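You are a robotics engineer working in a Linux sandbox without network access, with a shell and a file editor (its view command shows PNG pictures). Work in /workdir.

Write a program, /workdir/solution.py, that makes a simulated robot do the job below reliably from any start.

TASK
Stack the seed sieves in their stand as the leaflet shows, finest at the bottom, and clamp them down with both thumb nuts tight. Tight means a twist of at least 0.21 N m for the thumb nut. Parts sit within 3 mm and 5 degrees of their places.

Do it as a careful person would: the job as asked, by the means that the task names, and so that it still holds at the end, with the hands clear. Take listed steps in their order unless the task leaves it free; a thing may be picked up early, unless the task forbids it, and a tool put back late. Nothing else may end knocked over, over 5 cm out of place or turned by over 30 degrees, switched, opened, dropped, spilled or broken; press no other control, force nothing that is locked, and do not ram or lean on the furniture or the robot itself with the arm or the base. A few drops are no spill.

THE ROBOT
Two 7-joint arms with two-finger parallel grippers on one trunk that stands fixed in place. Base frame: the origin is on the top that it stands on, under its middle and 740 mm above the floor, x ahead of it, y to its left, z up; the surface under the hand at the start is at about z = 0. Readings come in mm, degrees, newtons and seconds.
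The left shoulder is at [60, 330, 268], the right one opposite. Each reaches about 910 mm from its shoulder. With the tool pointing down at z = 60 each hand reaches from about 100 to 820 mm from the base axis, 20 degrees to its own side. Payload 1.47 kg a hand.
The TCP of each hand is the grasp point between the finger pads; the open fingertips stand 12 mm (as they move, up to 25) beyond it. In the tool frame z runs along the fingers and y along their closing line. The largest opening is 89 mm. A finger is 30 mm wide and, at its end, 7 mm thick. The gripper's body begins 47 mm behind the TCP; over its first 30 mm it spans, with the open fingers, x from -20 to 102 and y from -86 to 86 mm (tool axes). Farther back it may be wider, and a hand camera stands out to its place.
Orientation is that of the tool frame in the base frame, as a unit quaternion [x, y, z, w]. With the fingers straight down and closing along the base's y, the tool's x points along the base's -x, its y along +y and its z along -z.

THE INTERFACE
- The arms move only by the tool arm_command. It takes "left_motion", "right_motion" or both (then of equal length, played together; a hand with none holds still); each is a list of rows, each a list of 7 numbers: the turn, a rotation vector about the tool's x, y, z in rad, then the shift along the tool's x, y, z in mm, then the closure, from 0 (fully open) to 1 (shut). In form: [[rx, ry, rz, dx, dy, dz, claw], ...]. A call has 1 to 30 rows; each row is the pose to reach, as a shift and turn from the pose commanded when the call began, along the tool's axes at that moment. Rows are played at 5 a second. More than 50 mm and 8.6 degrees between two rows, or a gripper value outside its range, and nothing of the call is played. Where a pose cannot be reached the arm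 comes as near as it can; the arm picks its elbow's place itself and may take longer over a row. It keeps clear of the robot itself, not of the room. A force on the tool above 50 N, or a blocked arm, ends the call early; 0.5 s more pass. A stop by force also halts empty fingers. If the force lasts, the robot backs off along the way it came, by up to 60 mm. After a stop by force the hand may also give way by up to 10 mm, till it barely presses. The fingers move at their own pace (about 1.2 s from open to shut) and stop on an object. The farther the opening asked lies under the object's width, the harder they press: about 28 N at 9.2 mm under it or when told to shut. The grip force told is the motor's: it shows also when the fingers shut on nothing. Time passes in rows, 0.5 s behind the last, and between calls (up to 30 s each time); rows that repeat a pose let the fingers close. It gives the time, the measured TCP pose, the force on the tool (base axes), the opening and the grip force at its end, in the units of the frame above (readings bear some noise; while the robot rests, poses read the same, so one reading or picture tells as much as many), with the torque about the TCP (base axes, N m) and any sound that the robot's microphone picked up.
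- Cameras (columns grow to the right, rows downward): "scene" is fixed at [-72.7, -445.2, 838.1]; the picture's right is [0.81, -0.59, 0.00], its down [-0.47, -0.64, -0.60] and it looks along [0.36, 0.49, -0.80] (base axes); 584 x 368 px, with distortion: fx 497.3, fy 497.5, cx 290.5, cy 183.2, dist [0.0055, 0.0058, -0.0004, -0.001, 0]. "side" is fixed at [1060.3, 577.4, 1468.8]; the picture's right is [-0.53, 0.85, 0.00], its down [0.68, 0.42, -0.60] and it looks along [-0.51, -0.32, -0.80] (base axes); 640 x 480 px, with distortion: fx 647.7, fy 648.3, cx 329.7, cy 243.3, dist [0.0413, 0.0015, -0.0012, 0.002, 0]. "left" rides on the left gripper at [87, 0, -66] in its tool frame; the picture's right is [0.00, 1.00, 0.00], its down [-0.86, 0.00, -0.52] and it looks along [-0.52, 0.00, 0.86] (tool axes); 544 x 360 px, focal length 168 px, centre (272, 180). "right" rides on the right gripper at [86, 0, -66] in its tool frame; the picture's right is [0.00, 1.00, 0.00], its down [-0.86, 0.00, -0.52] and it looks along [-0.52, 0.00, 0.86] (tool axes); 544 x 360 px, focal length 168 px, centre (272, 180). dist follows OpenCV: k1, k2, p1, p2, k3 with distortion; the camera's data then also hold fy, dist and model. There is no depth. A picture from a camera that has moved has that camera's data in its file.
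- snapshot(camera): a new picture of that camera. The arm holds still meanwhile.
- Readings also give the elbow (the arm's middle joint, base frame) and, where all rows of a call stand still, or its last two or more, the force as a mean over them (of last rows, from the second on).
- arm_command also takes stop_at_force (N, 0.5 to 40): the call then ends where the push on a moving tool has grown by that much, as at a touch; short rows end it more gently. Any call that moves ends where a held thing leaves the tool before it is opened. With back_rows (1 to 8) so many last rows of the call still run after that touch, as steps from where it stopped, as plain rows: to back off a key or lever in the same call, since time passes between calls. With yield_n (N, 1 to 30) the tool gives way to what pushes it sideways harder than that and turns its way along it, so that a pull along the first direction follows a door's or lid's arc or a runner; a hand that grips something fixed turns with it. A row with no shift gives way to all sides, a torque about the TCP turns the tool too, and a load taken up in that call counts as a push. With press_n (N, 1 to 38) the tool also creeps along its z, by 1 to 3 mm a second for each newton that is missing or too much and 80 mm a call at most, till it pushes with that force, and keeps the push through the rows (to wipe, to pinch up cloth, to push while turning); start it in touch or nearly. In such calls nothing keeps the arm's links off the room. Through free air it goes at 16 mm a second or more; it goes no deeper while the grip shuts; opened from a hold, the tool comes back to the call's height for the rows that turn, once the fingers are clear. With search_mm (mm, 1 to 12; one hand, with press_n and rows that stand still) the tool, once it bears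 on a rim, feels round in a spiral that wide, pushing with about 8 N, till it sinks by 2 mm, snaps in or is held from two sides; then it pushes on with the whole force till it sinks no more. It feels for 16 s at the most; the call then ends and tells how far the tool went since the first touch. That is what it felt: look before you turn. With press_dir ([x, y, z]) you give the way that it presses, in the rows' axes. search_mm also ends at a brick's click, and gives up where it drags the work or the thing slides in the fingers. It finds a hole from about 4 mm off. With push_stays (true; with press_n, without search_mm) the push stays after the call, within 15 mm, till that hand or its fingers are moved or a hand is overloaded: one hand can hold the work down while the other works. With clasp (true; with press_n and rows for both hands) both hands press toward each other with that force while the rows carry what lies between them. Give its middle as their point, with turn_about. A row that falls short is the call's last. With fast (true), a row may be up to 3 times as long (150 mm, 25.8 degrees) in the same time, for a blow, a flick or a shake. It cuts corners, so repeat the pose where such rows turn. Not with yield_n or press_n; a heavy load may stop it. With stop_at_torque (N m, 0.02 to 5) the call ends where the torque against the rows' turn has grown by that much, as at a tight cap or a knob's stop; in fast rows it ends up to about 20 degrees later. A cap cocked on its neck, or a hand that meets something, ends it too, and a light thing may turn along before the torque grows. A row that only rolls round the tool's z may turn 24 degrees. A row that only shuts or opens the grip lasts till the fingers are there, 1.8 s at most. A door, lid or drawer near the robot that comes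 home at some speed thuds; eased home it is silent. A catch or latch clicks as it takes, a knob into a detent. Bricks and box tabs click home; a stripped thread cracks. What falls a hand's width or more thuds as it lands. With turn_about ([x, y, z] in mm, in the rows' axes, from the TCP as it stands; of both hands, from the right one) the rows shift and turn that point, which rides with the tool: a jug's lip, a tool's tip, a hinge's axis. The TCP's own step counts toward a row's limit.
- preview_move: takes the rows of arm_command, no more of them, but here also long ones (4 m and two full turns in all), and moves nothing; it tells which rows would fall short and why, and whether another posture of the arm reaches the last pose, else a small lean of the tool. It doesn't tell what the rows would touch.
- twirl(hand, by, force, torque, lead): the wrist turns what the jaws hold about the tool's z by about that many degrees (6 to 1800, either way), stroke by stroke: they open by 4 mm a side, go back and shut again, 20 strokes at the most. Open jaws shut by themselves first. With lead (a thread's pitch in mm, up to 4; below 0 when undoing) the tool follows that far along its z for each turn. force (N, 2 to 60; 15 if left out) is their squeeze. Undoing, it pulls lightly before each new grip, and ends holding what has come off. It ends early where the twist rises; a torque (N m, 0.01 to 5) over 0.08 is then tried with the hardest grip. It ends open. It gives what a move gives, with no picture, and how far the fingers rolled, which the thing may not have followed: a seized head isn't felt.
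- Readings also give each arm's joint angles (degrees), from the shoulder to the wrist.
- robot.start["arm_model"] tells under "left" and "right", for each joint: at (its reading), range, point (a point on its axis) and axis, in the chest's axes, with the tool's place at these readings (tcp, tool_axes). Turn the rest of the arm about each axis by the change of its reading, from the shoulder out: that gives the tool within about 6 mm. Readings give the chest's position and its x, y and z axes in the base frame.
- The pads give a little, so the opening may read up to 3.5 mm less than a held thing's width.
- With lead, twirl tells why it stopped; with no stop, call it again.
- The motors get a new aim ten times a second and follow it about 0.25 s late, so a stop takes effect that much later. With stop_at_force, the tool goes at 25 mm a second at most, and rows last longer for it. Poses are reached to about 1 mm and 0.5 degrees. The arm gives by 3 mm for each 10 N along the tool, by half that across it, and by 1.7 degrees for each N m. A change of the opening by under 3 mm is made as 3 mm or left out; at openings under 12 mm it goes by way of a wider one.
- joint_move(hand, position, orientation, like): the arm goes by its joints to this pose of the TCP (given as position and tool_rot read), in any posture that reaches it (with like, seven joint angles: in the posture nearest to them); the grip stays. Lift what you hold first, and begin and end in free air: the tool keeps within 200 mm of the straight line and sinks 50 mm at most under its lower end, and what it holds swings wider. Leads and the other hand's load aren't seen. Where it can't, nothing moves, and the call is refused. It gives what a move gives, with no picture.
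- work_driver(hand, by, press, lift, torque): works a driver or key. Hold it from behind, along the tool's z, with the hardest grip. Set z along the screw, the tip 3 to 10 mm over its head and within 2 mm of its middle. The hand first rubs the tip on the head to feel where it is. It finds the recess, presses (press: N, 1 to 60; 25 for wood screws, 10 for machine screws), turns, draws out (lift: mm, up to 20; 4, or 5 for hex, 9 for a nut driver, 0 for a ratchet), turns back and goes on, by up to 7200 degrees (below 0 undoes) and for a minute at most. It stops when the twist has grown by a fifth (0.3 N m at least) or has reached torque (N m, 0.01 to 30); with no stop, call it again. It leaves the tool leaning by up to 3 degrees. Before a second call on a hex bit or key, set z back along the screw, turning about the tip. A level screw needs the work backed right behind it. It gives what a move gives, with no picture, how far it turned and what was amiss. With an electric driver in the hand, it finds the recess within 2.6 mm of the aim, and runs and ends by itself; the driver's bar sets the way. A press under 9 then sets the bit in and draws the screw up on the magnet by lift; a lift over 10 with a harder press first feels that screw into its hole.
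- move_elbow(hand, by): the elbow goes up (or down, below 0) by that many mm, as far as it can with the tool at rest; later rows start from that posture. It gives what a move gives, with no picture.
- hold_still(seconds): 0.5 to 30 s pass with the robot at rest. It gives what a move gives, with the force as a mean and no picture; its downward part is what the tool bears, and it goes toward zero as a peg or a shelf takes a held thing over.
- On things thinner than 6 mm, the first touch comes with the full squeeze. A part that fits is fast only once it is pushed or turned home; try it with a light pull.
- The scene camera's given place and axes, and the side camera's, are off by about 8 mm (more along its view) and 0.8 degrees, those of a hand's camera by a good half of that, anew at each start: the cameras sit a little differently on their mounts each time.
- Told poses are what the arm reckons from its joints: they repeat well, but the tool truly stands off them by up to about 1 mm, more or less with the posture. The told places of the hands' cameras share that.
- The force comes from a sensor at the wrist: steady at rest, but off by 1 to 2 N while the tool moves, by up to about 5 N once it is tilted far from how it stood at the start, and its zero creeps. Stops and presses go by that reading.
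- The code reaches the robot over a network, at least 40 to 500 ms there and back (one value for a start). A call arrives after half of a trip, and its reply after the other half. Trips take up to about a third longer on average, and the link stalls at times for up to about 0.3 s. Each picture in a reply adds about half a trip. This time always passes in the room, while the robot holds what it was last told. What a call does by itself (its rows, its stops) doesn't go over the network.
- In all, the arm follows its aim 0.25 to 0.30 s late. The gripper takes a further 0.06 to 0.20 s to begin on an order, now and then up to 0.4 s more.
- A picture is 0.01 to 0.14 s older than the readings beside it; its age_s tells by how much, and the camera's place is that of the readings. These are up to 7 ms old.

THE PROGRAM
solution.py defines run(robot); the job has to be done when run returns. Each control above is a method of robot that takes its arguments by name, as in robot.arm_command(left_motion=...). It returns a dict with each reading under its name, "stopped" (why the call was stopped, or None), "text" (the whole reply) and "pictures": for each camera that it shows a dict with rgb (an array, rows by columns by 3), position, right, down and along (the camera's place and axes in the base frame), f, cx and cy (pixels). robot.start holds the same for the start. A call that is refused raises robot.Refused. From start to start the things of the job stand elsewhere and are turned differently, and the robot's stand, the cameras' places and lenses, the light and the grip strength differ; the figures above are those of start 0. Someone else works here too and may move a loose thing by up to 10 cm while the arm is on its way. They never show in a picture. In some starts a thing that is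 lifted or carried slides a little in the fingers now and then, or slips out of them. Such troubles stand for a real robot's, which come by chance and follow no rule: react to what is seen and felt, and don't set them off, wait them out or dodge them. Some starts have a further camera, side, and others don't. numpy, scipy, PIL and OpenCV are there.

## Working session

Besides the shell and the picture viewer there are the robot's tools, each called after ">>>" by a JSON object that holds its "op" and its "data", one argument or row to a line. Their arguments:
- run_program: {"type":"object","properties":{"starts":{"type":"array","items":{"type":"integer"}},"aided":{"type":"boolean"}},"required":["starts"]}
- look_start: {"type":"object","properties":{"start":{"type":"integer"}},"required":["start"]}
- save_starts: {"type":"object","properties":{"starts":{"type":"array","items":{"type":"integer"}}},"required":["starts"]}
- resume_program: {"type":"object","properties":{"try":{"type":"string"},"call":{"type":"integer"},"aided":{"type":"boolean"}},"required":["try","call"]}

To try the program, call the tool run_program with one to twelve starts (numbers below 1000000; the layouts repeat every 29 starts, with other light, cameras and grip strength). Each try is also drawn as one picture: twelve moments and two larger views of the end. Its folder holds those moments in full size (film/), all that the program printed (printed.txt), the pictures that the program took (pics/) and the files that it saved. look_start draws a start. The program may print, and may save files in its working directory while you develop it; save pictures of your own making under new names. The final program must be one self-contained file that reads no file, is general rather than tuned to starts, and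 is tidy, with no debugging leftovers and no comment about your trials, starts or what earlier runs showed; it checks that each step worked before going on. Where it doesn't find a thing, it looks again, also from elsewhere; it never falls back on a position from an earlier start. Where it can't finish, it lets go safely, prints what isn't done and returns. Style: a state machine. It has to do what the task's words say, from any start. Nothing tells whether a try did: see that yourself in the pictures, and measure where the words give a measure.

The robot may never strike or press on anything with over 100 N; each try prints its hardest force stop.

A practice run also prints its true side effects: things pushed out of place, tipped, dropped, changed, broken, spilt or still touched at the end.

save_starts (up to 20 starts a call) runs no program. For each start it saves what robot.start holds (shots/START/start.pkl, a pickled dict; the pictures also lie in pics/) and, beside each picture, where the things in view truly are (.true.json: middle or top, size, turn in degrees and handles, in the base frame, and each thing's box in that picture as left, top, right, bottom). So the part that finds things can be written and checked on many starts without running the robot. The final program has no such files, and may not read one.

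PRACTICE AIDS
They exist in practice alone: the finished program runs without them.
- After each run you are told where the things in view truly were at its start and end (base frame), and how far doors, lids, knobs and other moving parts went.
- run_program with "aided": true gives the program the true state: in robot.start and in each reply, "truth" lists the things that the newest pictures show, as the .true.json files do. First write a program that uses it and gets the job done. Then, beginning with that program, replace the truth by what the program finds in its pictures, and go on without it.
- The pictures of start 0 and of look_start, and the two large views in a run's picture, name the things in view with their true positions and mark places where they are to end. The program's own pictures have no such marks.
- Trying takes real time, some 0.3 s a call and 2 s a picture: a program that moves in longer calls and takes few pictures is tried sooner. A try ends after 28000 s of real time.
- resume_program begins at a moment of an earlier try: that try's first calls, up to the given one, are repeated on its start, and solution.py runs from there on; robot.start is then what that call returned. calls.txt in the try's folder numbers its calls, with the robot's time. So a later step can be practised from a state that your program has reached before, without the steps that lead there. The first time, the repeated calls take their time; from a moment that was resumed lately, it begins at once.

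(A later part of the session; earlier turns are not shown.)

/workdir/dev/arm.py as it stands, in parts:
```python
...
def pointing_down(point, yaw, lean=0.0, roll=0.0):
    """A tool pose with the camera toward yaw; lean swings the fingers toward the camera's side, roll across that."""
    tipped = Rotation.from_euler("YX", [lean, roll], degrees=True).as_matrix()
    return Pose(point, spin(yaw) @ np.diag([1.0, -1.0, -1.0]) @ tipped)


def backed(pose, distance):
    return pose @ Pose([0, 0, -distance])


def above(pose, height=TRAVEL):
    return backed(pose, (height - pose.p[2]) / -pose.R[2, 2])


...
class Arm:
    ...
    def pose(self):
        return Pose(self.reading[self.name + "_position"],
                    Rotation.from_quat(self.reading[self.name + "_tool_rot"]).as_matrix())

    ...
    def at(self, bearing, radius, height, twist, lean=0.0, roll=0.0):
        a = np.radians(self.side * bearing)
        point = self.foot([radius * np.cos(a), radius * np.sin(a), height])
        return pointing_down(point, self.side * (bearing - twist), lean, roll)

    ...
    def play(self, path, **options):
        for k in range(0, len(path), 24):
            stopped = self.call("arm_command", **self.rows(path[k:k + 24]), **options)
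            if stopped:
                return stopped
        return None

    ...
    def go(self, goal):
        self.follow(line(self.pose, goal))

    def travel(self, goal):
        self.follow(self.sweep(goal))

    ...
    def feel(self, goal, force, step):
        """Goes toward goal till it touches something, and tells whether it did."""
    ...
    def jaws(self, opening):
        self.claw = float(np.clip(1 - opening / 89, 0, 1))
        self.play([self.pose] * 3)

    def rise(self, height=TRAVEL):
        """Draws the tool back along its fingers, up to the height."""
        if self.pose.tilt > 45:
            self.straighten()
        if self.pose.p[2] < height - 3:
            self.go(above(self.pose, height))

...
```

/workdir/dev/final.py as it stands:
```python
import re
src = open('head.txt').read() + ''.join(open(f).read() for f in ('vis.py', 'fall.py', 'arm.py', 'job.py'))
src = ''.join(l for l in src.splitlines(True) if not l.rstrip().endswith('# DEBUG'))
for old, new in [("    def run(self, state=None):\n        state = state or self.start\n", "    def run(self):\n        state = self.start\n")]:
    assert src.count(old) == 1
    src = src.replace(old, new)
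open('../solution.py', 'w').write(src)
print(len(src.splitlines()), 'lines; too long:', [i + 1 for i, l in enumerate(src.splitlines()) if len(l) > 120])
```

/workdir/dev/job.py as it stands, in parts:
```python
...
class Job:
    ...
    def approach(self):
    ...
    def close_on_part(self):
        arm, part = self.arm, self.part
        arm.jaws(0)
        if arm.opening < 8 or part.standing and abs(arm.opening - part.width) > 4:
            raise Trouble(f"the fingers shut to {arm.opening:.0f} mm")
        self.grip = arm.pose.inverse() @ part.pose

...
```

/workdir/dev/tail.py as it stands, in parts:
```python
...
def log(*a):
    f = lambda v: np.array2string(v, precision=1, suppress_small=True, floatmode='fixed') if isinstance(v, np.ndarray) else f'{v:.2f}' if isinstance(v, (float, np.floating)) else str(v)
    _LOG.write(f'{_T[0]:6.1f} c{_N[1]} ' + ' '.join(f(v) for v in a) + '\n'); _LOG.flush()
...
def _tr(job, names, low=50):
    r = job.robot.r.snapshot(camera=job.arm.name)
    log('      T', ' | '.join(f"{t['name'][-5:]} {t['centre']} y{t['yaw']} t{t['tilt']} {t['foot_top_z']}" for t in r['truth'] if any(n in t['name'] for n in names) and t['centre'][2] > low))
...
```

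```bash
cd /workdir/dev && cat vis.py; cat exp_hem.py; cat offl.py; cat build.sh
```

```text
import re
from itertools import product

import cv2
import numpy as np
from scipy.ndimage import map_coordinates
from scipy.spatial.transform import Rotation


def turn(vector):
    return Rotation.from_rotvec(vector).as_matrix()


def spin(degrees):
    return turn([0, 0, np.radians(degrees)])


class Pose:
    """A position (mm) and a rotation matrix."""

    def __init__(self, p, R=None):
        self.p = np.array(p, float)
        self.R = np.eye(3) if R is None else R

    def __call__(self, points):
        return np.asarray(points, float) @ self.R.T + self.p

    def __matmul__(self, other):
        return Pose(self(other.p), self.R @ other.R)

    def inverse(self):
        return Pose(-self.R.T @ self.p, self.R.T)

    def moved(self, step):
        """Shifted (mm) and turned (degrees) along its own axes."""
        return self @ Pose(step[:3], turn(np.radians(step[3:])))

    @property
    def yaw(self):
        return np.degrees(np.arctan2(self.R[1, 0], self.R[0, 0]))

    @property
    def tilt(self):
        return np.degrees(np.arccos(min(1.0, abs(self.R[2, 2]))))


def shifted(pose, shift):
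    return Pose(pose.p + shift, pose.R)


def circle(radius, z, x=0.0, n=48):
    a = np.linspace(0, 2 * np.pi, n, endpoint=False)
    return np.column_stack([x + radius * np.cos(a), radius * np.sin(a), np.full(n, float(z))])


def rectangle(a, b, z):
    return np.array([[a, b, z], [-a, b, z], [-a, -b, z], [a, -b, z]], float)


def stacked(*clouds):
    return np.vstack(clouds)


# Colours as log(R/G), log(B/G) against the wood of the bench.
HUES = {"wood": (0, 0), "grey": (-0.23, 0.26), "blue": (-0.67, 0.84), "green": (-0.94, -0.41),
        "yellow": (0.04, -1.1), "red": (0.9, 0.05), "stand": (-0.46, 0.10)}
# Mixes of R, G and B that are higher on a part than on what lies round it.
CONTRAST = {"blue": (-0.5, -0.5, 1), "green": (-0.6, 1, -0.4), "yellow": (0.5, 0.5, -1), "red": (1, -1, 0),
            "stand": (-1, 1, 0), "grey": (-1, 0, 1), "black": (-1, 0, 0.3), "bright": (0, -0.3, 1)}
SIEVES = ("blue", "green", "yellow", "red")
ROD_SPAN, ROD_TOP = 57.0, 200.0

# The outline of each thing: points that span a convex piece, the piece's contrast, and -1 for a hole.
OUTLINES = {kind: [(stacked(circle(39, 36), circle(39, 6)), kind, 1)] for kind in SIEVES}
OUTLINES.update(
    pan=[(circle(39, 36), "grey", 1)],
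    lid=[(circle(39, 10), "grey", 1)],
    bar=[(rectangle(72, 16, 14), "grey", 1), (circle(4.8, 14, ROD_SPAN), "grey", -1),
         (circle(4.8, 14, -ROD_SPAN), "grey", -1), (circle(10.5, 14), "grey", -1)],
    nut=[(stacked(circle(13.8, 23), circle(15.2, 21), circle(15.2, 7), circle(11, 0)), "black", 1)],
    leaflet=[(np.array([[0, 210, 0], [0, -210, 0], [165, -210, 265], [165, 210, 265]], float), "grey", 1)],
    stand=[(stacked(rectangle(84, 59, 16), rectangle(85, 60, 14), rectangle(85, 60, 1)), "stand", 1)],
    rods=[(stacked(circle(3.8, ROD_TOP - 1.4, x, 16), circle(4, ROD_TOP - 23.4, x, 16)), "bright", 1)
          for x in (ROD_SPAN, -ROD_SPAN)],
)
OUTLINES["stand with rods"] = OUTLINES["stand"] + OUTLINES["rods"]


def fingertip(opening):
    """How far the fingertips stand beyond the TCP."""
    return 25 - 13 * (min(opening, 89) / 89) ** 3


def camera_pose(picture):
    axes = np.column_stack([picture[k] for k in ("right", "down", "along")])
    return Pose(picture["position"], Rotation.from_matrix(axes).as_matrix())


class View:
    """One picture of a hand camera, with its colours sorted out.

    The mount corrects the camera's told place: a shift (mm) and a turn (degrees) along its own axes,
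    then a tilt (degrees) of the whole hand about the base's x and y.
    """

    def __init__(self, picture, position, bracket, opening, mount):
        self.bracket, self.opening, self.mount = bracket, opening, mount
        self.tool = Pose(position, camera_pose(picture).R @ bracket.R.T)
        self.focal = picture["f"]
        self.centre = np.array([picture["cx"], picture["cy"]]) - 0.5
        rgb = np.asarray(picture["rgb"], np.float32)
        soft = cv2.GaussianBlur(rgb, (0, 0), 0.7) + 2
        hue = np.log(soft[..., [0, 2]] / soft[..., 1:2])
        wood_hue = np.array([0.22, -0.23])
        for spread in (0.16, 0.1, 0.07):
            wood = np.linalg.norm(hue - wood_hue, axis=-1) < spread
            if wood.sum() > 500:
                wood_hue = np.median(hue[wood], axis=0)
        level = np.median(soft[..., 1][wood]) if wood.any() else 100.0
        self.rgb = rgb / (level * np.exp([wood_hue[0], 0, wood_hue[1]]))
        nearest = np.argmin([((hue - wood_hue - h) ** 2).sum(-1) for h in HUES.values()], axis=0)
        self.shows = {name: nearest == i for i, name in enumerate(HUES)}
        self.shows["dark"] = self.shows["grey"] & (soft[..., 1] < 0.86 * level)
        self.shows["light"] = self.shows["grey"] & (soft[..., 1] > 1.1 * level)
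        self.shows["ground"] = self.shows["wood"] | self.shows["stand"]
        self.shows["thing"] = ~self.shows["ground"]
        self.mixes = {}
        self.open = np.ones(rgb.shape[:2], np.uint8)
        self.hide_gripper()

    def camera(self, mount=None):
        mount = self.mount if mount is None else mount
        tool = Pose(self.tool.p, turn(np.radians([mount[6], mount[7], 0])) @ self.tool.R)
        return (tool @ self.bracket).moved(mount[:6])

    def project(self, points, mount=None):
        q = self.camera(mount).inverse()(points)
        return self.focal * q[..., :2] / np.maximum(q[..., 2:], 1.0) + self.centre

    def hide(self, points, margin=2):
        """Leaves out of all measurements the pixels that a convex body covers."""
        hull = cv2.convexHull(np.clip(self.project(points), -5000, 5000).astype(np.int32))
        cv2.fillConvexPoly(self.open, hull, 0)
        cv2.polylines(self.open, [hull], True, 0, 2 * margin + 1)

    def hide_gripper(self):
        half, tip = self.opening / 2, fingertip(self.opening)
        finger = [(half, tip), (half + 7, tip), (half, tip - 58), (half + 14, tip - 35), (half + 14, tip - 58)]
        link = [(half + 8, tip - 48), (half + 30, tip - 48), (half * 0.8 + 56, -60), (half * 0.4 + 8, -60)]
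        for side in (1, -1):
            for piece in (finger, link):
                self.hide(self.tool([(x, side * y, z) for x in (-15, 17) for y, z in piece]))
        self.open[int(self.project(self.tool([25, 0, -47]))[1]) - 4:] = 0

    def sample(self, image, pixels, order=0):
        return map_coordinates(image, [pixels[..., 1], pixels[..., 0]], order=order, cval=0)

    def contrast(self, name, blur):
        if (name, blur) not in self.mixes:
            mix = self.rgb @ CONTRAST[name] if name in CONTRAST else 0.3 * self.shows[name]
            self.mixes[name, blur] = cv2.GaussianBlur(mix, (0, 0), blur)
        return self.mixes[name, blur]

    def sees(self, point):
        return bool(self.sample(self.open, self.project(point[None]))[0])

    def outline(self, cloud, pose):
        """Points along the outline of a convex piece, with their outward normals in the picture."""
        pixels = np.clip(self.project(pose(cloud)), -5000, 5000)
        hull = cv2.convexHull(pixels.astype(np.float32), returnPoints=False).ravel()
        points, normals = [], []
        for a, b in zip(hull, np.roll(hull, -1)):
            along = pixels[b] - pixels[a]
            length = np.hypot(*along) + 1e-9
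            n = int(min(length, 600) / 3) + 1
            share = (np.arange(n)[:, None] + 0.5) / n
            points.append(cloud[a] + share * (cloud[b] - cloud[a]))
            normals.append(np.tile(np.array([along[1], -along[0]]) / length, (n, 1)))
        return np.vstack(points), np.vstack(normals)

    def edges(self, kind, pose, reach):
        """Pairs points of a thing's outline with the colour steps that lie within reach (px) of them.

        Gives the points, their normals, the steps' places along these, and how many points were in sight.
        """
        steps = np.arange(-reach - 1, reach + 1.01, 0.5)
        pieces = []
        for cloud, contrast, sign in OUTLINES[kind]:
            points, normals = self.outline(cloud, pose)
            lines = self.project(pose(points))[:, None] + sign * steps[:, None] * normals[:, None]
            seen = self.sample(self.open, lines).all(axis=1)
            profile = self.sample(self.contrast(contrast, 0.9), lines[seen], order=1)
            pieces.append((points[seen], sign * normals[seen], profile))
        points, normals, profile = (np.vstack(arrays) for arrays in zip(*pieces))
        fall = profile[:, :-2] - profile[:, 2:]
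        best = np.argmax(fall[:, 1:-1], axis=1) + 1
        before, peak, after = (fall[np.arange(len(best)), best + k] for k in (-1, 0, 1))
        found = (peak > 0.03) & (peak >= before) & (peak >= after)
        offset = steps[best + 1] + 0.25 * (before - after) / np.minimum(before - 2 * peak + after, -1e-6)
        goal = (self.project(pose(points)) * normals).sum(axis=1) + offset
        return points[found], normals[found], goal[found], len(points)


def fit(views, kind, pose, slack, reaches=(6, 3, 2), mount_slack=None):
    """Moves a part's pose till its outline lies on the edges in the views.

    slack tells how freely each shift (mm) and turn (degrees) may change; with mount_slack the
    camera's mount is corrected as well. Gives the pose and the share of the outline that agrees.
    """
    slack = np.concatenate([slack, np.zeros(8) if mount_slack is None else mount_slack]).astype(float)
    free = np.flatnonzero(slack)
    mount = views[0].mount.copy()
    change = np.zeros(14)
    agreed = 0.0

    for reach in reaches:
        pairs = [view.edges(kind, pose.moved(change[:6]), reach) for view in views]
        if sum(len(pair[0]) for pair in pairs) < 8:
            return pose, 0.0

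        def misses(c):
            at = pose.moved(c[:6])
            return np.concatenate([
                (view.project(at(points), None if mount_slack is None else mount + c[6:]) * normals).sum(axis=1) - goal
                for view, (points, normals, goal, _) in zip(views, pairs)])

        miss = misses(change)
        slope = np.column_stack([(misses(change + 0.05 * np.eye(14)[k]) - miss) / 0.05 for k in free])
        for scale in (0.5 * reach, 0.3 * reach, 0.2 * reach, 0.2 * reach):
            weight = 1 / (1 + (miss / scale) ** 2)
            stiff = 1 / slack[free] ** 2
            change[free] -= np.linalg.solve((slope.T * weight) @ slope + np.diag(stiff),
                                            (slope.T * weight) @ miss + stiff * change[free])
            miss = misses(change)
        if mount_slack is not None:
            views[0].mount[:] = mount + change[6:]
        agreed = (np.abs(miss) < 1.0).sum() / max(20, sum(pair[3] for pair in pairs))
    fit.miss = miss  # DEBUG
    return pose.moved(change[:6]), agreed


# ---------------------------------------------------------------- finding things on the bench

CELL = 3.0
GRID_X, GRID_Y = np.meshgrid(np.arange(-60, 800, CELL), np.arange(-600, 600, CELL), indexing="ij")
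ROBOT_FEET = [((60, 330), 63), ((60, -330), 63), ((0, 0), 50)]


def band(inner, outer):
    return lambda x, y: (np.hypot(x, y) >= inner) & (np.hypot(x, y) <= outer)


def frame(a, b, inner, outer):
    return lambda x, y: np.abs(np.maximum(np.abs(x) - a, np.abs(y) - b) - (inner + outer) / 2) <= (outer - inner) / 2


def strip(front, back, inner, outer):
    return lambda x, y: (x >= front) & (x <= back) & (np.abs(y) >= inner) & (np.abs(y) <= outer)


# Each thing from above: the height of its top, then the regions with the colour due and its weight.
PATTERNS = {kind: (32, [(band(31, 38), kind, 1.0), (band(48, 58), "wood", 0.5)]) for kind in SIEVES}
PATTERNS.update(
    pan=(36, [(band(0, 36), "grey", 1.0), (band(44, 54), "wood", 1.0), (band(0, 9), "light", 0.1)]),
    lid=(10, [(band(22, 36), "light", 1.0), (band(44, 54), "wood", 1.0), (band(0, 9), "dark", 0.5)]),
    bar=(14, [(frame(72, 16, -9, -2), "light", 1.0), (frame(72, 16, 5, 13), "wood", 1.0)]),
    nut=(17, [(band(0, 13), "dark", 1.0), (band(24, 32), "wood", 1.0)]),
    stand=(16, [(frame(85, 60, -16, -3), "stand", 1.0), (frame(85, 60, 6, 16), "wood", 0.7)]),
    leaflet=(0, [(strip(8, 30, 0, 200), "grey", 1.0), (strip(-30, -8, 0, 200), "wood", 1.0),
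                 (strip(-10, 15, 220, 238), "wood", 0.4)]),
)


def candidates(views, kind, count=4):
    """The places on the bench that look most like a thing, as (score, pose), best first."""
    height, regions = PATTERNS[kind]
    cells = np.stack([GRID_X, GRID_Y, np.full_like(GRID_X, height)], axis=-1)
    seen = np.zeros(GRID_X.shape, np.float32)
    sums = {colour: np.zeros_like(seen) for _, colour, _ in regions}
    for view in views:
        rays = cells - view.camera().p
        steepness = (rays[..., 2] ** 2 / (rays ** 2).sum(axis=-1)).astype(np.float32)
        pixels = view.project(cells).astype(np.float32)
        weight = cv2.remap(view.open, pixels, None, cv2.INTER_NEAREST) * steepness ** 2 * (steepness > 0.25)
        seen += weight
        for colour in sums:
            sums[colour] += weight * cv2.remap(view.shows[colour].astype(np.float32), pixels, None, cv2.INTER_LINEAR)
    shares = {colour: np.where(seen > 0, total / np.maximum(seen, 1e-6), 0.3) for colour, total in sums.items()}

    size = 82 if kind == "leaflet" else 42
    u, v = np.meshgrid(*[np.arange(-size, size + 1) * CELL] * 2, indexing="ij")
    yaws = np.arange(-90, 90, 6) if kind in ("bar", "fallen bar", "stand", "leaflet") else np.zeros(1)
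    scores = np.zeros((len(yaws),) + seen.shape, np.float32)
    for score, yaw in zip(scores, np.radians(yaws)):
        x, y = u * np.cos(yaw) + v * np.sin(yaw), v * np.cos(yaw) - u * np.sin(yaw)
        for region, colour, weight in regions:
            kernel = region(x, y).astype(np.float32)
            score += weight * cv2.filter2D(shares[colour], -1, kernel / kernel.sum())
    best = scores.max(axis=0) / sum(weight for _, _, weight in regions)
    for (x, y), radius in ROBOT_FEET:
        best[np.hypot(GRID_X - x, GRID_Y - y) < radius + 12] = 0

    found = []
    for _ in range(count):
        i, j = np.unravel_index(np.argmax(best), best.shape)
        found.append((float(best[i, j]), Pose([GRID_X[i, j], GRID_Y[i, j], 0], spin(yaws[scores[:, i, j].argmax()]))))
        best[np.hypot(GRID_X - GRID_X[i, j], GRID_Y - GRID_Y[i, j]) < (30 if kind == "nut" else 50)] = 0
    return found
MOST_STEPS = 900
def _EXP(job):
    real, real_aside, real_grasps = job.carry, job.move_aside, job.grasps; had = set()
    def put(where, lying):
        arm = job.arm; arm.rise(); nut = job.kind == 'nut'
        if where == 'leaflet':
            base = job.leaflet
            if np.cos(np.radians(base.yaw)) < 0: base = base.moved([0, 0, 0, 0, 0, 180])
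            d = (11 if nut else 23) if lying else 15
            spots = [base @ Pose([-d, y, 0]) for y in (-150, -100, -50, 0, 50, 100, 150)]
            spot = min(spots, key=lambda s: apart(s, arm.foot) + 1000 * (gaps(s([[-40, 0, 10]]), job.obstacles()[:-10])[0] < 70))
        else:
            base = job.stand; d = 18 if nut else 33
            spots = [base @ Pose([0, 0, 0], spin(a)) @ Pose([-(h + d), 0, 0]) for a, h in ((90, 60), (-90, 60))]
            spot = max(spots, key=lambda s: gaps(s([[-20, 0, 10]]), [(p.pose, BODIES[p.kind]) for p in job.loose] + [(Pose([900, 0, 0]), (0, 0, 1, 1))])[0] - 0.1 * abs(apart(s, arm.foot) - 420))
        tool = min((pointing_down(spot.p, spot.yaw + a) for a in (180, 0)), key=lambda t: abs(arm.polar(t)[3]) + 200 * (wrap(t.yaw - spot.yaw) ** 2 < 100))
        if abs(arm.polar(tool)[3]) > 150: tool = pointing_down(spot.p, spot.yaw)
        mid = job.grip([0, 0, PINCHES[job.kind][0]])
        tool = shifted(tool, -(tool.R @ mid) * [1, 1, 0]); log('PUT', spot.p, tool.p, arm.polar(tool))
        arm.travel(above(tool)); arm.go(above(tool, 110)); arm.feel(above(tool, 10), 4, 2.5); job.let_go(); arm.rise()
        _tr(job, [job.kind], 0); _N[1] += 1; job.surveys = 0; job.tried = []
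        return job.recover
    def carry():
        if job.done in had or job.done not in _PLAN: return real()
        had.add(job.done); where, lying = _PLAN[job.done]
        log('MISHAP', job.kind, where, lying); print('*', job.kind, where, lying)
        if not lying: return put(where, lying)
        a = 90
        job.grip = job.grip @ Pose([0, 0, job.part.middle], turn([0, np.radians(a), 0])) @ Pose([0, 0, -job.part.middle])
        job.part.sure = False; job.part.standing = False
        real_grasp = job.part.grasp
        def grasp(yaw, lean, along=0):
            fake = job.part.pose
            job.part.pose = fake @ Pose([0, 0, job.part.middle], turn([0, -np.radians(a), 0])) @ Pose([0, 0, -job.part.middle])
            g = real_grasp(yaw, lean); job.part.pose = fake
            return g
        job.part.grasp = grasp
        def move_aside():
            if abs(job.grip.R[1, 2]) < 0.7: return real_aside()
            job.move_aside, job.grasps = real_aside, real_grasps
            return put(where, lying)
        job.move_aside = move_aside
        job.grasps = lambda part, cramped: ((a, p) for a, p in real_grasps(part, True) if abs(p.R[:, 1] @ part.axis) > 0.995 or abs(part.axis[2]) > 0.3)
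        _holds = Part.holds
        Part.holds = lambda s, leans, c: [h for h in _holds(s, leans, c) if job.grasps == real_grasps or abs(s.axis[2]) > 0.3 or abs(h[0].R[:, 1] @ s.axis) > 0.995]
        return real_aside
    job.carry = carry
    job.tighten = job.finish
    job.run()
_PLAN = {4: ('leaflet', True), 7: ('leaflet', True), 8: ('plate', True)}
import pickle,numpy as np,sys
G={'__name__':'offline'}
exec(''.join(open(f).read() for f in ('vis.py','fall.py','arm.py','job.py','tail.py')),G); G['log']=lambda *a:None
globals().update({k:v for k,v in G.items() if not k.startswith('__')})
np.set_printoptions(precision=1,suppress=True,linewidth=170)
def load(run,name,which=0):
    s=pickle.load(open(f'../runs/{run}/states.pkl','rb')); c=[k for k in sorted(s) if s[k][0]==name][which]; _,d,arms,_=s[c]
    job=Job.__new__(Job); job.arms=[Arm.__new__(Arm),Arm.__new__(Arm)]
    for a,v in zip(job.arms,arms): a.name=v['name']
    for a,v in zip(job.arms,arms): a.__dict__.update(G['_rich'](v,job,{}))
    job.__dict__.update(G['_rich'](d,job,{})); return job,c
#!/bin/bash
# build.sh [RUN CALL [EXPFILE]]
cd /workdir/dev && cat vis.py fall.py arm.py job.py tail.py > ../solution.py
if [ -n "$1" ]; then python3 - "$1" "$2" >> ../solution.py <<'P'
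import sys,pickle,base64
s=pickle.load(open(f'../runs/{sys.argv[1]}/states.pkl','rb')); c=int(sys.argv[2])
print('_RESUME =',repr(base64.b64encode(pickle.dumps((c,s[c])))))
P
fi
if [ -n "$3" ]; then cat $3 >> ../solution.py; fi
python3 -m py_compile ../solution.py
```

```bash
cd /workdir/dev && python3 final.py && ls ../runs | tail -8 && ls ../runs/047_start68 && cat tail.py | head -90
```

```text
1390 lines; too long: []
043_start75
043_start76
044_start69
045_start69
046_start69
047_start65
047_start68
047_start72
calls.txt
film
film.png
log.txt
pics
printed.txt
snap_001_left.pkl
snap_002_left.pkl
snap_003_right.pkl
snap_004_right.pkl
snap_005_right.pkl
snap_006_right.pkl
snap_007_right.pkl
snap_008_right.pkl
snap_009_left.pkl
snap_010_left.pkl
snap_011_left.pkl
snap_012_left.pkl
snap_013_right.pkl
snap_014_right.pkl
snap_015_right.pkl
snap_016_right.pkl
snap_017_right.pkl
snap_018_right.pkl
snap_019_right.pkl
snap_020_right.pkl
snap_021_left.pkl
snap_022_left.pkl
snap_023_left.pkl
snap_024_left.pkl
snap_025_left.pkl
snap_026_left.pkl
snap_027_left.pkl
snap_028_left.pkl
snap_029_right.pkl
snap_030_right.pkl
snap_031_right.pkl
snap_032_right.pkl
snap_033_right.pkl
snap_034_right.pkl
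snap_035_right.pkl
snap_036_right.pkl
snap_037_left.pkl
snap_038_left.pkl
snap_039_left.pkl
snap_040_left.pkl
snap_041_left.pkl
snap_042_left.pkl
snap_043_left.pkl
snap_044_left.pkl
snap_045_right.pkl
snap_046_right.pkl
snap_047_right.pkl
snap_048_right.pkl
snap_049_right.pkl
snap_050_right.pkl
snap_051_right.pkl
snap_052_left.pkl
snap_053_left.pkl
snap_054_left.pkl
snap_055_left.pkl
snap_056_left.pkl
snap_057_right.pkl
snap_058_right.pkl
snap_059_right.pkl
snap_060_right.pkl
snap_061_right.pkl
snap_062_right.pkl
snap_063_left.pkl
snap_064_left.pkl
snap_065_left.pkl
snap_066_right.pkl
snap_067_right.pkl
snap_068_right.pkl
snap_069_right.pkl
snap_070_right.pkl
snap_071_right.pkl
snap_072_right.pkl
snap_073_right.pkl
snap_074_right.pkl
snap_075_left.pkl
snap_076_left.pkl
snap_077_left.pkl
snap_078_left.pkl
snap_079_left.pkl
snap_080_right.pkl
snap_081_right.pkl
snap_082_right.pkl
snap_083_right.pkl
snap_084_right.pkl
snap_085_right.pkl
snap_086_left.pkl
snap_087_left.pkl
snap_088_left.pkl
snap_089_right.pkl
snap_090_right.pkl
snap_091_right.pkl
snap_092_right.pkl
snap_093_right.pkl
snap_094_right.pkl
snap_095_right.pkl
snap_096_right.pkl
snap_097_left.pkl
snap_098_left.pkl
snap_099_left.pkl
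snap_100_left.pkl
snap_101_left.pkl
snap_102_right.pkl
snap_103_right.pkl
snap_104_right.pkl
snap_105_right.pkl
snap_106_right.pkl
snap_107_right.pkl
snap_108_left.pkl
snap_109_left.pkl
snap_110_left.pkl
snap_111_right.pkl
snap_112_right.pkl
snap_113_right.pkl
snap_114_right.pkl
snap_115_right.pkl
snap_116_right.pkl
snap_117_right.pkl
snap_118_right.pkl
snap_119_right.pkl
snap_120_left.pkl
snap_121_left.pkl
snap_122_right.pkl
snap_123_right.pkl
snap_124_right.pkl
snap_125_right.pkl
snap_126_right.pkl
snap_127_right.pkl
snap_128_right.pkl
snap_129_right.pkl
snap_130_right.pkl
snap_131_right.pkl
snap_132_right.pkl
snap_133_right.pkl
snap_134_left.pkl
snap_135_left.pkl
snap_136_left.pkl
snap_137_left.pkl
snap_138_left.pkl
snap_139_left.pkl
snap_140_left.pkl
snap_141_left.pkl
snap_142_right.pkl
snap_143_right.pkl
snap_144_right.pkl
snap_145_right.pkl
snap_146_right.pkl
snap_147_right.pkl
snap_148_right.pkl
snap_149_right.pkl
snap_150_right.pkl
snap_151_left.pkl
snap_152_left.pkl
snap_153_left.pkl
snap_154_left.pkl
snap_155_left.pkl
snap_156_left.pkl
snap_157_left.pkl
snap_158_right.pkl
snap_159_right.pkl
snap_160_left.pkl
snap_161_left.pkl
snap_162_left.pkl
snap_163_left.pkl
snap_164_left.pkl
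snap_165_left.pkl
snap_166_left.pkl
snap_167_left.pkl
snap_168_left.pkl
snap_169_right.pkl
snap_170_right.pkl
snap_171_left.pkl
snap_172_left.pkl
snap_173_left.pkl
snap_174_left.pkl
snap_175_right.pkl
snap_176_right.pkl
snap_177_right.pkl
snap_178_right.pkl
snap_179_right.pkl
snap_180_right.pkl
snap_181_right.pkl
snap_182_right.pkl
snap_183_right.pkl
snap_184_right.pkl
snap_185_right.pkl
snap_186_right.pkl
snap_187_right.pkl
snap_188_right.pkl
snap_189_right.pkl
snap_190_right.pkl
snap_191_left.pkl
snap_192_left.pkl
snap_193_left.pkl
snap_194_left.pkl
snap_195_right.pkl
snap_196_right.pkl
snap_197_right.pkl
snap_198_right.pkl
snap_199_left.pkl
snap_200_left.pkl
snap_201_left.pkl
snap_202_left.pkl
snap_203_right.pkl
snap_204_right.pkl
snap_205_right.pkl
snap_206_right.pkl
snap_207_left.pkl
snap_208_left.pkl
snap_209_left.pkl
snap_210_left.pkl
snap_211_right.pkl
snap_212_right.pkl
snap_213_right.pkl
snap_214_right.pkl
snap_215_left.pkl
snap_216_left.pkl
snap_217_left.pkl
snap_218_left.pkl
snap_219_right.pkl
snap_220_right.pkl
solution.py
states.pkl


import pickle as _pk, traceback as _tb
_T = [0.0]; _N = [0, 0]; _LOG = open('log.txt', 'w') if __name__ != 'offline' else None
def log(*a):
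    f = lambda v: np.array2string(v, precision=1, suppress_small=True, floatmode='fixed') if isinstance(v, np.ndarray) else f'{v:.2f}' if isinstance(v, (float, np.floating)) else str(v)
    _LOG.write(f'{_T[0]:6.1f} c{_N[1]} ' + ' '.join(f(v) for v in a) + '\n'); _LOG.flush()
class _Spy:
    def __init__(s, robot, resumed):
        s.r = robot; s.start = robot.start; s.Refused = robot.Refused; s.last = robot.start
        s.br = {}
        for h in ('left', 'right'):
            if not resumed:
                b = Pose(s.start[h + '_position'], Rotation.from_quat(s.start[h + '_tool_rot']).as_matrix()).inverse() @ camera_pose(s.start['pictures'][h]); s.br[h] = (b.p, b.R)
    def __getattr__(s, name):
        fn = getattr(s.r, name)
        def call(**kw):
            _N[1] += 1
            try:
                r = fn(**kw)
            except s.r.Refused as e:
                log('   !! refused', name, e); raise
            if name == 'snapshot':
                _N[0] += 1; d = dict(r); d['state'] = {k: v for k, v in s.last.items() if k not in ('pictures', 'arm_model', 'truth')}; d['bracket'] = s.br
                if _SAVE: _pk.dump(d, open(f'snap_{_N[0]:03d}_{kw["camera"]}.pkl', 'wb'))
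                job = _J[0]; t = ''
                if r.get('truth') and job.done < len(ORDER) and job.part and 1:
                    p = np.array(s.last[kw['camera'] + '_position'])
                    c = [t for t in r['truth'] if job.kind in t['name']]
                    if c:
                        t = min(c, key=lambda t: np.linalg.norm(t['centre'] - p)); t = f"truth {t['centre']} y{t['yaw']} t{t['tilt']} " + str({k: v for k, v in t.items() if k not in ('name', 'centre', 'yaw', 'tilt', 'foot_top_z', 'size', 'box')} or '')
                log('   snap', _N[0], t)
            elif name != 'preview_move':
                s.last = r; _T[0] = r['time']
                ex = [l for l in r['text'].split('\n') if not l.startswith(('left_', 'right_', 'time', 'chest', 'stops so far', 'left joints allow', 'right joints allow')) and 'by as much as was asked' not in l]
                if ex: log('   !', name, ' | '.join(ex)[:400])
            return r
        return call
_J = [None]; _SAVE = True; _STATES = {}; _RESUME = None; _EXP = None
def _plain(o):
    if isinstance(o, Pose): return ('Pose', o.p, o.R)
    if isinstance(o, Part): return ('Part', id(o), {k: _plain(v) for k, v in o.__dict__.items() if not type(v).__name__ in ('function', 'method')})
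    if isinstance(o, Arm): return ('Arm', o.name)
    if isinstance(o, list): return [_plain(v) for v in o]
    if isinstance(o, dict): return {k: _plain(v) for k, v in o.items()}
    return o
def _rich(o, job, parts):
    if isinstance(o, tuple) and len(o) and isinstance(o[0], str):
        if o[0] == 'Pose': return Pose(o[1], o[2])
        if o[0] == 'Arm': return job.arms[o[1] == 'right']
        if o[0] == 'Part':
            if o[1] not in parts:
                parts[o[1]] = Part.__new__(Part); parts[o[1]].__dict__.update(_rich(o[2], job, parts))
            return parts[o[1]]
    if isinstance(o, list): return [_rich(v, job, parts) for v in o]
    if isinstance(o, dict): return {k: _rich(v, job, parts) for k, v in o.items()}
    return o
def mark(job, state):
    log('==', state.__name__, ORDER[job.done] if job.done < len(ORDER) else '')
    arms = [{k: _plain(v) if k != 'reading' else {a: b for a, b in v.items() if a not in ('pictures', 'arm_model', 'truth')} for k, v in a.__dict__.items() if k != 'robot'} for a in job.arms]
    _STATES[_N[1]] = (state.__name__, {k: _plain(v) for k, v in job.__dict__.items() if k not in ('robot', 'arms', 'views') and type(v).__name__ not in ('function', 'method')}, arms, _N[0])
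    _pk.dump(_STATES, open('states.pkl', 'wb'))
def run(robot):
    spy = _Spy(robot, _RESUME is not None); state = None
    if _RESUME:
        import base64
        call, (name, d, arms, snaps) = _pk.loads(base64.b64decode(_RESUME)); _N[:] = [snaps, call]
        spy.start = dict(arms[0]['reading'], pictures={h: dict(position=[0, 0, 0], right=[1, 0, 0], down=[0, 1, 0], along=[0, 0, 1]) for h in ('left', 'right')})
        job = Job(spy)
        for a, v in zip(job.arms, arms):
            a.__dict__.update(_rich(v, job, {})); a.mount = np.r_[a.mount, 0, 0][:8]; spy.br[a.name] = (a.bracket.p, a.bracket.R)
        spy.last = max((a.reading for a in job.arms), key=lambda r: r['time'])
        job.__dict__.update(_rich(d, job, {})); state = getattr(job, name)
    else:
        job = Job(spy)
    _J[0] = job
    try:
        _EXP(job) if _EXP else job.run(state)
        print('END', job.done, int(_T[0]))
    except Exception:
        log(_tb.format_exc()); print('EXC', job.done, _tb.format_exc()[-150:])
def _tr(job, names, low=50):
    r = job.robot.r.snapshot(camera=job.arm.name)
    log('      T', ' | '.join(f"{t['name'][-5:]} {t['centre']} y{t['yaw']} t{t['tilt']} {t['foot_top_z']}" for t in r['truth'] if any(n in t['name'] for n in names) and t['centre'][2] > low))
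def _F(job):
    arm = job.arm
    log('   at', arm.pose.p, arm.pose.yaw, arm.pose.tilt, arm.reading[arm.name + '_ft_force'], arm.reading[arm.name + '_torque'], arm.opening, arm.reading[arm.name + '_joint angles'])
```

```bash
cd /workdir/runs/047_start68 && n=$(grep -n "MISHAP nut" log.txt | head -1 | cut -d: -f1); tail -n +$n log.txt | grep -v "snap [0-9]* *$" | grep -v "  found" | cut -c1-220 | head -90
```

```text
1106.5 c545 MISHAP nut leaflet True
1106.5 c545 == move_aside nut
1109.4 c547   set down 0.03 -30 -12 350 45 31.80
1129.2 c554   set down 59.80 None -12 350 45 31.80
1148.0 c560 == survey nut
1151.7 c562    snap 156 truth [409.0, 234.0, 16.0] y32.0 t90 
1154.9 c564    snap 157 truth [409.0, 234.0, 16.0] y32.0 t90 
1167.7 c569    snap 158 truth [232.0, -238.0, 12.0] y-41.0 t0 
1170.9 c571    snap 159 truth [232.0, -238.0, 12.0] y-41.0 t0 
1170.9 c571   spots [672.0 423.0] [420.0  42.0] [414.0 -24.0]
1170.9 c571 == choose nut
1177.7 c573 == inspect nut
1187.2 c578    snap 160 truth [409.0, 234.0, 16.0] y32.0 t90 
1195.9 c583    snap 161 truth [409.0, 234.0, 16.0] y32.0 t90 
1204.7 c588    snap 162 truth [409.0, 234.0, 16.0] y32.0 t90 
1213.5 c593    snap 163 truth [409.0, 234.0, 16.0] y32.0 t90 
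1216.0 c594   lying [415.4 224.2  15.9] [-53.4  84.6   0.5] 0.95 [87.5 37.5]
1216.0 c594 == choose nut
1222.1 c597   grasp nut left [-15.9 358.8  35.0 -45.9   0.0  -0.0]
1222.1 c597 == approach nut
1225.6 c599    snap 164 truth [409.0, 234.0, 16.0] y32.0 t90 
1228.3 c601    snap 165 truth [409.0, 234.0, 16.0] y32.0 t90 
1236.4 c605    snap 166 truth [409.0, 234.0, 16.0] y32.0 t90 
1236.4 c605 == take nut
1239.0 c606 == move_aside nut
1241.6 c607 PUT [607.3  57.2   0.0] [602.7  58.1   0.0] [-26.6 607.0   0.0 -18.0   0.0  -0.0]
1256.2 c613       T b nut [232.0, -238.0, 12.0] y-41.0 t0 [0.0, 23.0] | b nut [139.0, 340.0, 15.0] y165.0 t90 [-4.0, 35.0]
1256.2 c614 == recover nut
1263.4 c617 == survey nut
1271.1 c620    snap 167 truth [139.0, 340.0, 15.0] y165.0 t90 
1274.3 c622    snap 168 truth [139.0, 340.0, 15.0] y165.0 t90 
1287.0 c627    snap 169 truth [232.0, -238.0, 12.0] y-41.0 t0 
1290.2 c629    snap 170 truth [232.0, -238.0, 12.0] y-41.0 t0 
1290.2 c629   spots [ 390.0 -144.0] [414.0 -24.0] [336.0  36.0]
1290.2 c629 == choose nut
1297.4 c631 == inspect nut
1305.6 c635    snap 171 truth [139.0, 340.0, 15.0] y165.0 t90 
1314.6 c640    snap 172 truth [139.0, 340.0, 15.0] y165.0 t90 
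1323.3 c645    snap 173 truth [139.0, 340.0, 15.0] y165.0 t90 
1332.1 c650    snap 174 truth [139.0, 340.0, 15.0] y165.0 t90 
1334.8 c651   lying [139.4 340.5   0.8] [ -0.4  -0.7 100.0] 0.74 [50.0  0.0]
1334.8 c651 == choose nut
1340.9 c682   grasp nut right [-29.1 196.7  33.0  30.9 -15.0  -0.0]
1340.9 c682 == approach nut
1356.3 c684    snap 175 truth [232.0, -238.0, 12.0] y-41.0 t0 
1356.3 c684   seen [ 231.2 -238.3    0.0] 0.00 1.00
1359.1 c686    snap 176 truth [232.0, -238.0, 12.0] y-41.0 t0 
1359.1 c686   seen [ 231.0 -238.5    0.0] 0.00 0.98
1365.2 c689    snap 177 truth [232.0, -238.0, 12.0] y-41.0 t0 
1365.2 c689   seen [ 231.0 -239.1    0.0] 0.00 0.82
1365.2 c689 == take nut
1367.9 c691    snap 178 truth [232.0, -238.0, 12.0] y-42.0 t0 
1367.9 c691   grip [ 4.3  0.0 33.2] 31.10
1370.8 c693    snap 179 truth [261.0, -185.0, 240.0] y-42.0 t0 
1370.8 c693   held [-0.1  0.2 -0.3] 15.14 0.92 31.10
1370.8 c693 == move_aside nut
1373.9 c695   set down -15.14 None -12 300 45 31.10
1389.7 c701 == choose nut
1393.6 c728   grasp nut right [-11.4 296.8  30.0  30.6   0.0  -0.0]
1393.6 c728 == approach nut
1406.2 c730    snap 180 truth [352.0, -271.0, 12.0] y-45.0 t0 
1406.2 c730   seen [ 351.3 -270.2    0.0] 57.12 1.00
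1409.1 c732    snap 181 truth [352.0, -271.0, 12.0] y-45.0 t0 
1409.1 c732   seen [ 351.0 -271.1    0.0] 57.12 0.91
1417.1 c736    snap 182 truth [352.0, -271.0, 12.0] y-45.0 t0 
1417.1 c736   seen [ 350.4 -271.4    0.0] 57.12 0.68
1417.1 c736 == take nut
1419.7 c738    snap 183 truth [352.0, -271.0, 12.0] y-45.0 t0 
1419.7 c738   grip [-0.4  0.0 29.4] 31.80
1422.7 c740    snap 184 truth [352.0, -271.0, 245.0] y-45.0 t0 
1422.7 c740   held [-0.0 -0.0 -0.3] 0.06 1.00 31.80
1422.7 c740 == carry nut
1427.6 c742    snap 185 truth [371.0, -49.0, 254.0] y-145.0 t0 
1427.6 c742   held [-0.1 -0.0 -0.3] 0.06 1.00 31.80
1435.3 c745    snap 186 truth [371.0, -50.0, 255.0] y35.0 t0 
1435.3 c745   held [-0.1  0.0 -0.3] 0.06 1.00 31.80
1435.3 c745   stand [370.0 -50.7   0.0] -90.16 1.00
1437.5 c746 == seat nut
1439.0 c748    snap 187 truth [370.0, -108.0, 235.0] y35.0 t1 
1439.0 c748   held [-0.1 -0.0 -0.4] 0.06 1.00 31.80
1444.0 c750   seat nut True [  0.1  -0.1 196.9] [0.7, 0.1, 0.6]
1449.0 c752   pull True [0.0 0.1 0.0]
1450.5 c753 == run_down nut
1633.5 c825    snap 188 truth [370.0, -107.0, 202.0] y-146.0 t0 
1633.5 c825   nut [  0.6   0.5 191.4] 0.74
1633.5 c825 == choose nut
1638.5 c893 == nudge nut
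1638.5 c939   TROUBLE there is no room to grasp the part
1638.5 c939 == recover nut
1687.1 c942 == survey nut
```

```bash
cd /workdir/runs/047_start68 && head -3 calls.txt | cut -c1-300; sed -n '600,618p' calls.txt | cut -c1-260; cat printed.txt | head -30
```

```text
1 1.4 s arm_command
2 3.0 s arm_command
3 4.6 s arm_command
600 1228.3 s arm_command
601 1228.8 s snapshot
602 1230.5 s arm_command
603 1232.3 s arm_command
604 1236.4 s arm_command
605 1236.7 s snapshot
606 1239.0 s arm_command
607 1241.6 s arm_command
608 1244.3 s arm_command
609 1246.4 s arm_command
610 1250.4 s arm_command
611 1252.5 s arm_command
612 1254.2 s arm_command
613 1256.2 s arm_command
614 1256.6 s snapshot
615 1258.7 s arm_command
616 1260.8 s arm_command
617 1263.4 s joint_move
618 1269.9 s arm_command
* red leaflet True
* nut leaflet True
nudge (nut): there is no room to grasp the part
nudge (nut): there is no room to grasp the part
nudge (nut): there is no room to grasp the part
nudge (nut): there is no room to grasp the part
nudge (nut): there is no room to grasp the part
nudge (nut): there is no room to grasp the part
nudge (nut): there is no room to grasp the part
nudge (nut): there is no room to grasp the part
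nudge (nut): there is no room to grasp the part
Not done: nut, tightening the nuts.
END 8 2296
```

```bash
cd /workdir/dev && cat > exp_e.py <<'E'
def _EXP(job):
    job.approach(); arm = job.arm
    job.close_on_part(); job.loose.remove(job.part)
    def T(tag):
        log(tag, arm.pose.p, arm.opening, arm.reading[arm.name + '_grip_force'], arm.reading[arm.name + '_ft_force']); _tr(job, ['nut'], 0)
    T('closed'); arm.go(backed(arm.pose, 20)); T('lifted'); arm.rise(); T('risen')
    tool = pointing_down([602.7, 58.1, 0], arm.at(-26.6, 607, 0, -18).yaw)
    arm.travel(above(tool)); T('over'); arm.go(above(tool, 110)); T('110')
    arm.feel(above(tool, 10), 4, 2.5); T('down'); arm.jaws(54); T('open'); arm.play([arm.pose] * 3); T('open2'); arm.go(backed(arm.pose, 45)); T('back')
E
./build.sh 047_start68 597 exp_e.py
```

```text
(no output)
```

>>> {"op": "resume_program", "data": {
  "try": "047_start68",
  "call": 597,
  "aided": true
}}

```text
start 68: the program ran to its end; ended at 1260 s after 25 calls; force stops 0; side effects: sieve nut1 on the floor; picture: runs/048_start68/film.png
truly, at the start (base frame, mm): catch pan middle [470.0, -423.0, 18.0], turned -128.0 degrees; blue seed sieve middle [216.0, 193.0, 18.0], turned -15.0 degrees; green seed sieve middle [357.0, -258.0, 18.0], turned -8.0 degrees; yellow seed sieve middle [470.0, 110.0, 18.0], turned -71.0 degrees; red seed sieve middle [134.0, -141.0, 18.0], turned -90.0 degrees; sieve lid middle [137.0, 73.0, 18.0], turned -114.0 degrees; clamp bar middle [502.0, -178.0, 7.0], turned 90.0 degrees; thumb nut middle [232.0, -238.0, 12.0], turned -41.0 degrees; thumb nut middle [397.0, 276.0, 12.0], turned 15.0 degrees; sieve stand middle [370.0, -50.0, 100.0], turned -90.0 degrees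; seed sieve leaflet middle [688.0, -103.0, 133.0], turned -98.0 degrees
truly, at the end (base frame, mm): catch pan middle [371.0, -50.0, 34.0], turned -89.0 degrees; blue seed sieve middle [371.0, -50.0, 64.0], turned -2.0 degrees; green seed sieve middle [371.0, -50.0, 94.0], turned 8.0 degrees; yellow seed sieve middle [370.0, -50.0, 124.0], turned -69.0 degrees; red seed sieve middle [370.0, -50.0, 154.0], turned 132.0 degrees; sieve lid middle [370.0, -51.0, 183.0], turned -70.0 degrees; clamp bar middle [370.0, -49.0, 183.0], turned 90.0 degrees; thumb nut middle [232.0, -238.0, 12.0], turned -41.0 degrees; thumb nut middle [-132.0, 613.0, -728.0], turned -11.0 degrees; seed sieve leaflet middle [691.0, -104.0, 133.0], turned -99.0 degrees; sieve stand middle [370.0, -50.0, 100.0], turned -90.0 degrees
END 7 1259
```

```bash
cd /workdir/runs/048_start68 && cat log.txt | cut -c1-220
```

```text
1225.6 c599    snap 164 truth [409.0, 234.0, 16.0] y32.0 t90 
1228.4 c601    snap 165 truth [409.0, 234.0, 16.0] y32.0 t90 
1234.7 c604    snap 166 truth [409.0, 234.0, 16.0] y32.0 t90 
1237.3 c605 closed [404.4 232.0  34.9] 22.80 20.40 [0.2, -0.1, 0.7]
1237.3 c605       T b nut [232.0, -238.0, 12.0] y-41.0 t0 [0.0, 23.0] | b nut [409.0, 234.0, 16.0] y30.0 t90 [-6.0, 38.0]
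1239.2 c606 lifted [404.7 231.9  54.7] 22.80 21.00 [0.4, 0.3, 0.3]
1239.2 c606       T b nut [232.0, -238.0, 12.0] y-41.0 t0 [0.0, 23.0] | b nut [409.0, 234.0, 36.0] y30.0 t90 [14.0, 58.0]
1242.3 c607 risen [405.3 231.3 262.4] 22.80 20.50 [0.4, 0.1, 0.2]
1242.3 c607       T b nut [232.0, -238.0, 12.0] y-41.0 t0 [0.0, 23.0] | b nut [409.0, 234.0, 244.0] y30.0 t90 [222.0, 266.0]
1245.5 c608 over [603.5  59.1 261.0] 22.80 20.90 [0.5, 0.5, 0.1]
1245.5 c608       T b nut [232.0, -238.0, 12.0] y-41.0 t0 [0.0, 23.0] | b nut [608.0, 59.0, 242.0] y-9.0 t90 [220.0, 264.0]
1248.0 c609 110 [602.3  57.0 110.1] 22.80 21.00 [0.3, 0.2, 0.4]
1248.0 c609       T b nut [232.0, -238.0, 12.0] y-41.0 t0 [0.0, 23.0] | b nut [607.0, 56.0, 92.0] y-8.0 t90 [70.0, 114.0]
1252.5 c610 down [602.7  56.9  78.1] 22.80 20.70 [0.0, 0.5, 0.4]
1252.5 c610       T b nut [232.0, -238.0, 12.0] y-41.0 t0 [0.0, 23.0] | b nut [608.0, 56.0, 60.0] y-8.0 t90 [38.0, 82.0]
1255.1 c611 open [603.0  56.7  78.7] 54.20 0.10 [-0.1, 0.2, 1.4]
1255.1 c611       T b nut [232.0, -238.0, 12.0] y-41.0 t0 [0.0, 23.0] | b nut [234.0, 487.0, 16.0] y131.0 t90 [-1.0, 33.0]
1257.1 c612    ! arm_command heard: thud, thud
1257.1 c612 open2 [603.0  56.7  78.7] 54.20 0.00 [-0.1, 0.1, 1.3]
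1257.1 c612       T b nut [232.0, -238.0, 12.0] y-41.0 t0 [0.0, 23.0]
1259.2 c613 back [602.4  57.3 123.3] 54.20 0.00 [0.4, 0.1, 0.7]
1259.2 c613       T b nut [232.0, -238.0, 12.0] y-41.0 t0 [0.0, 23.0]
```

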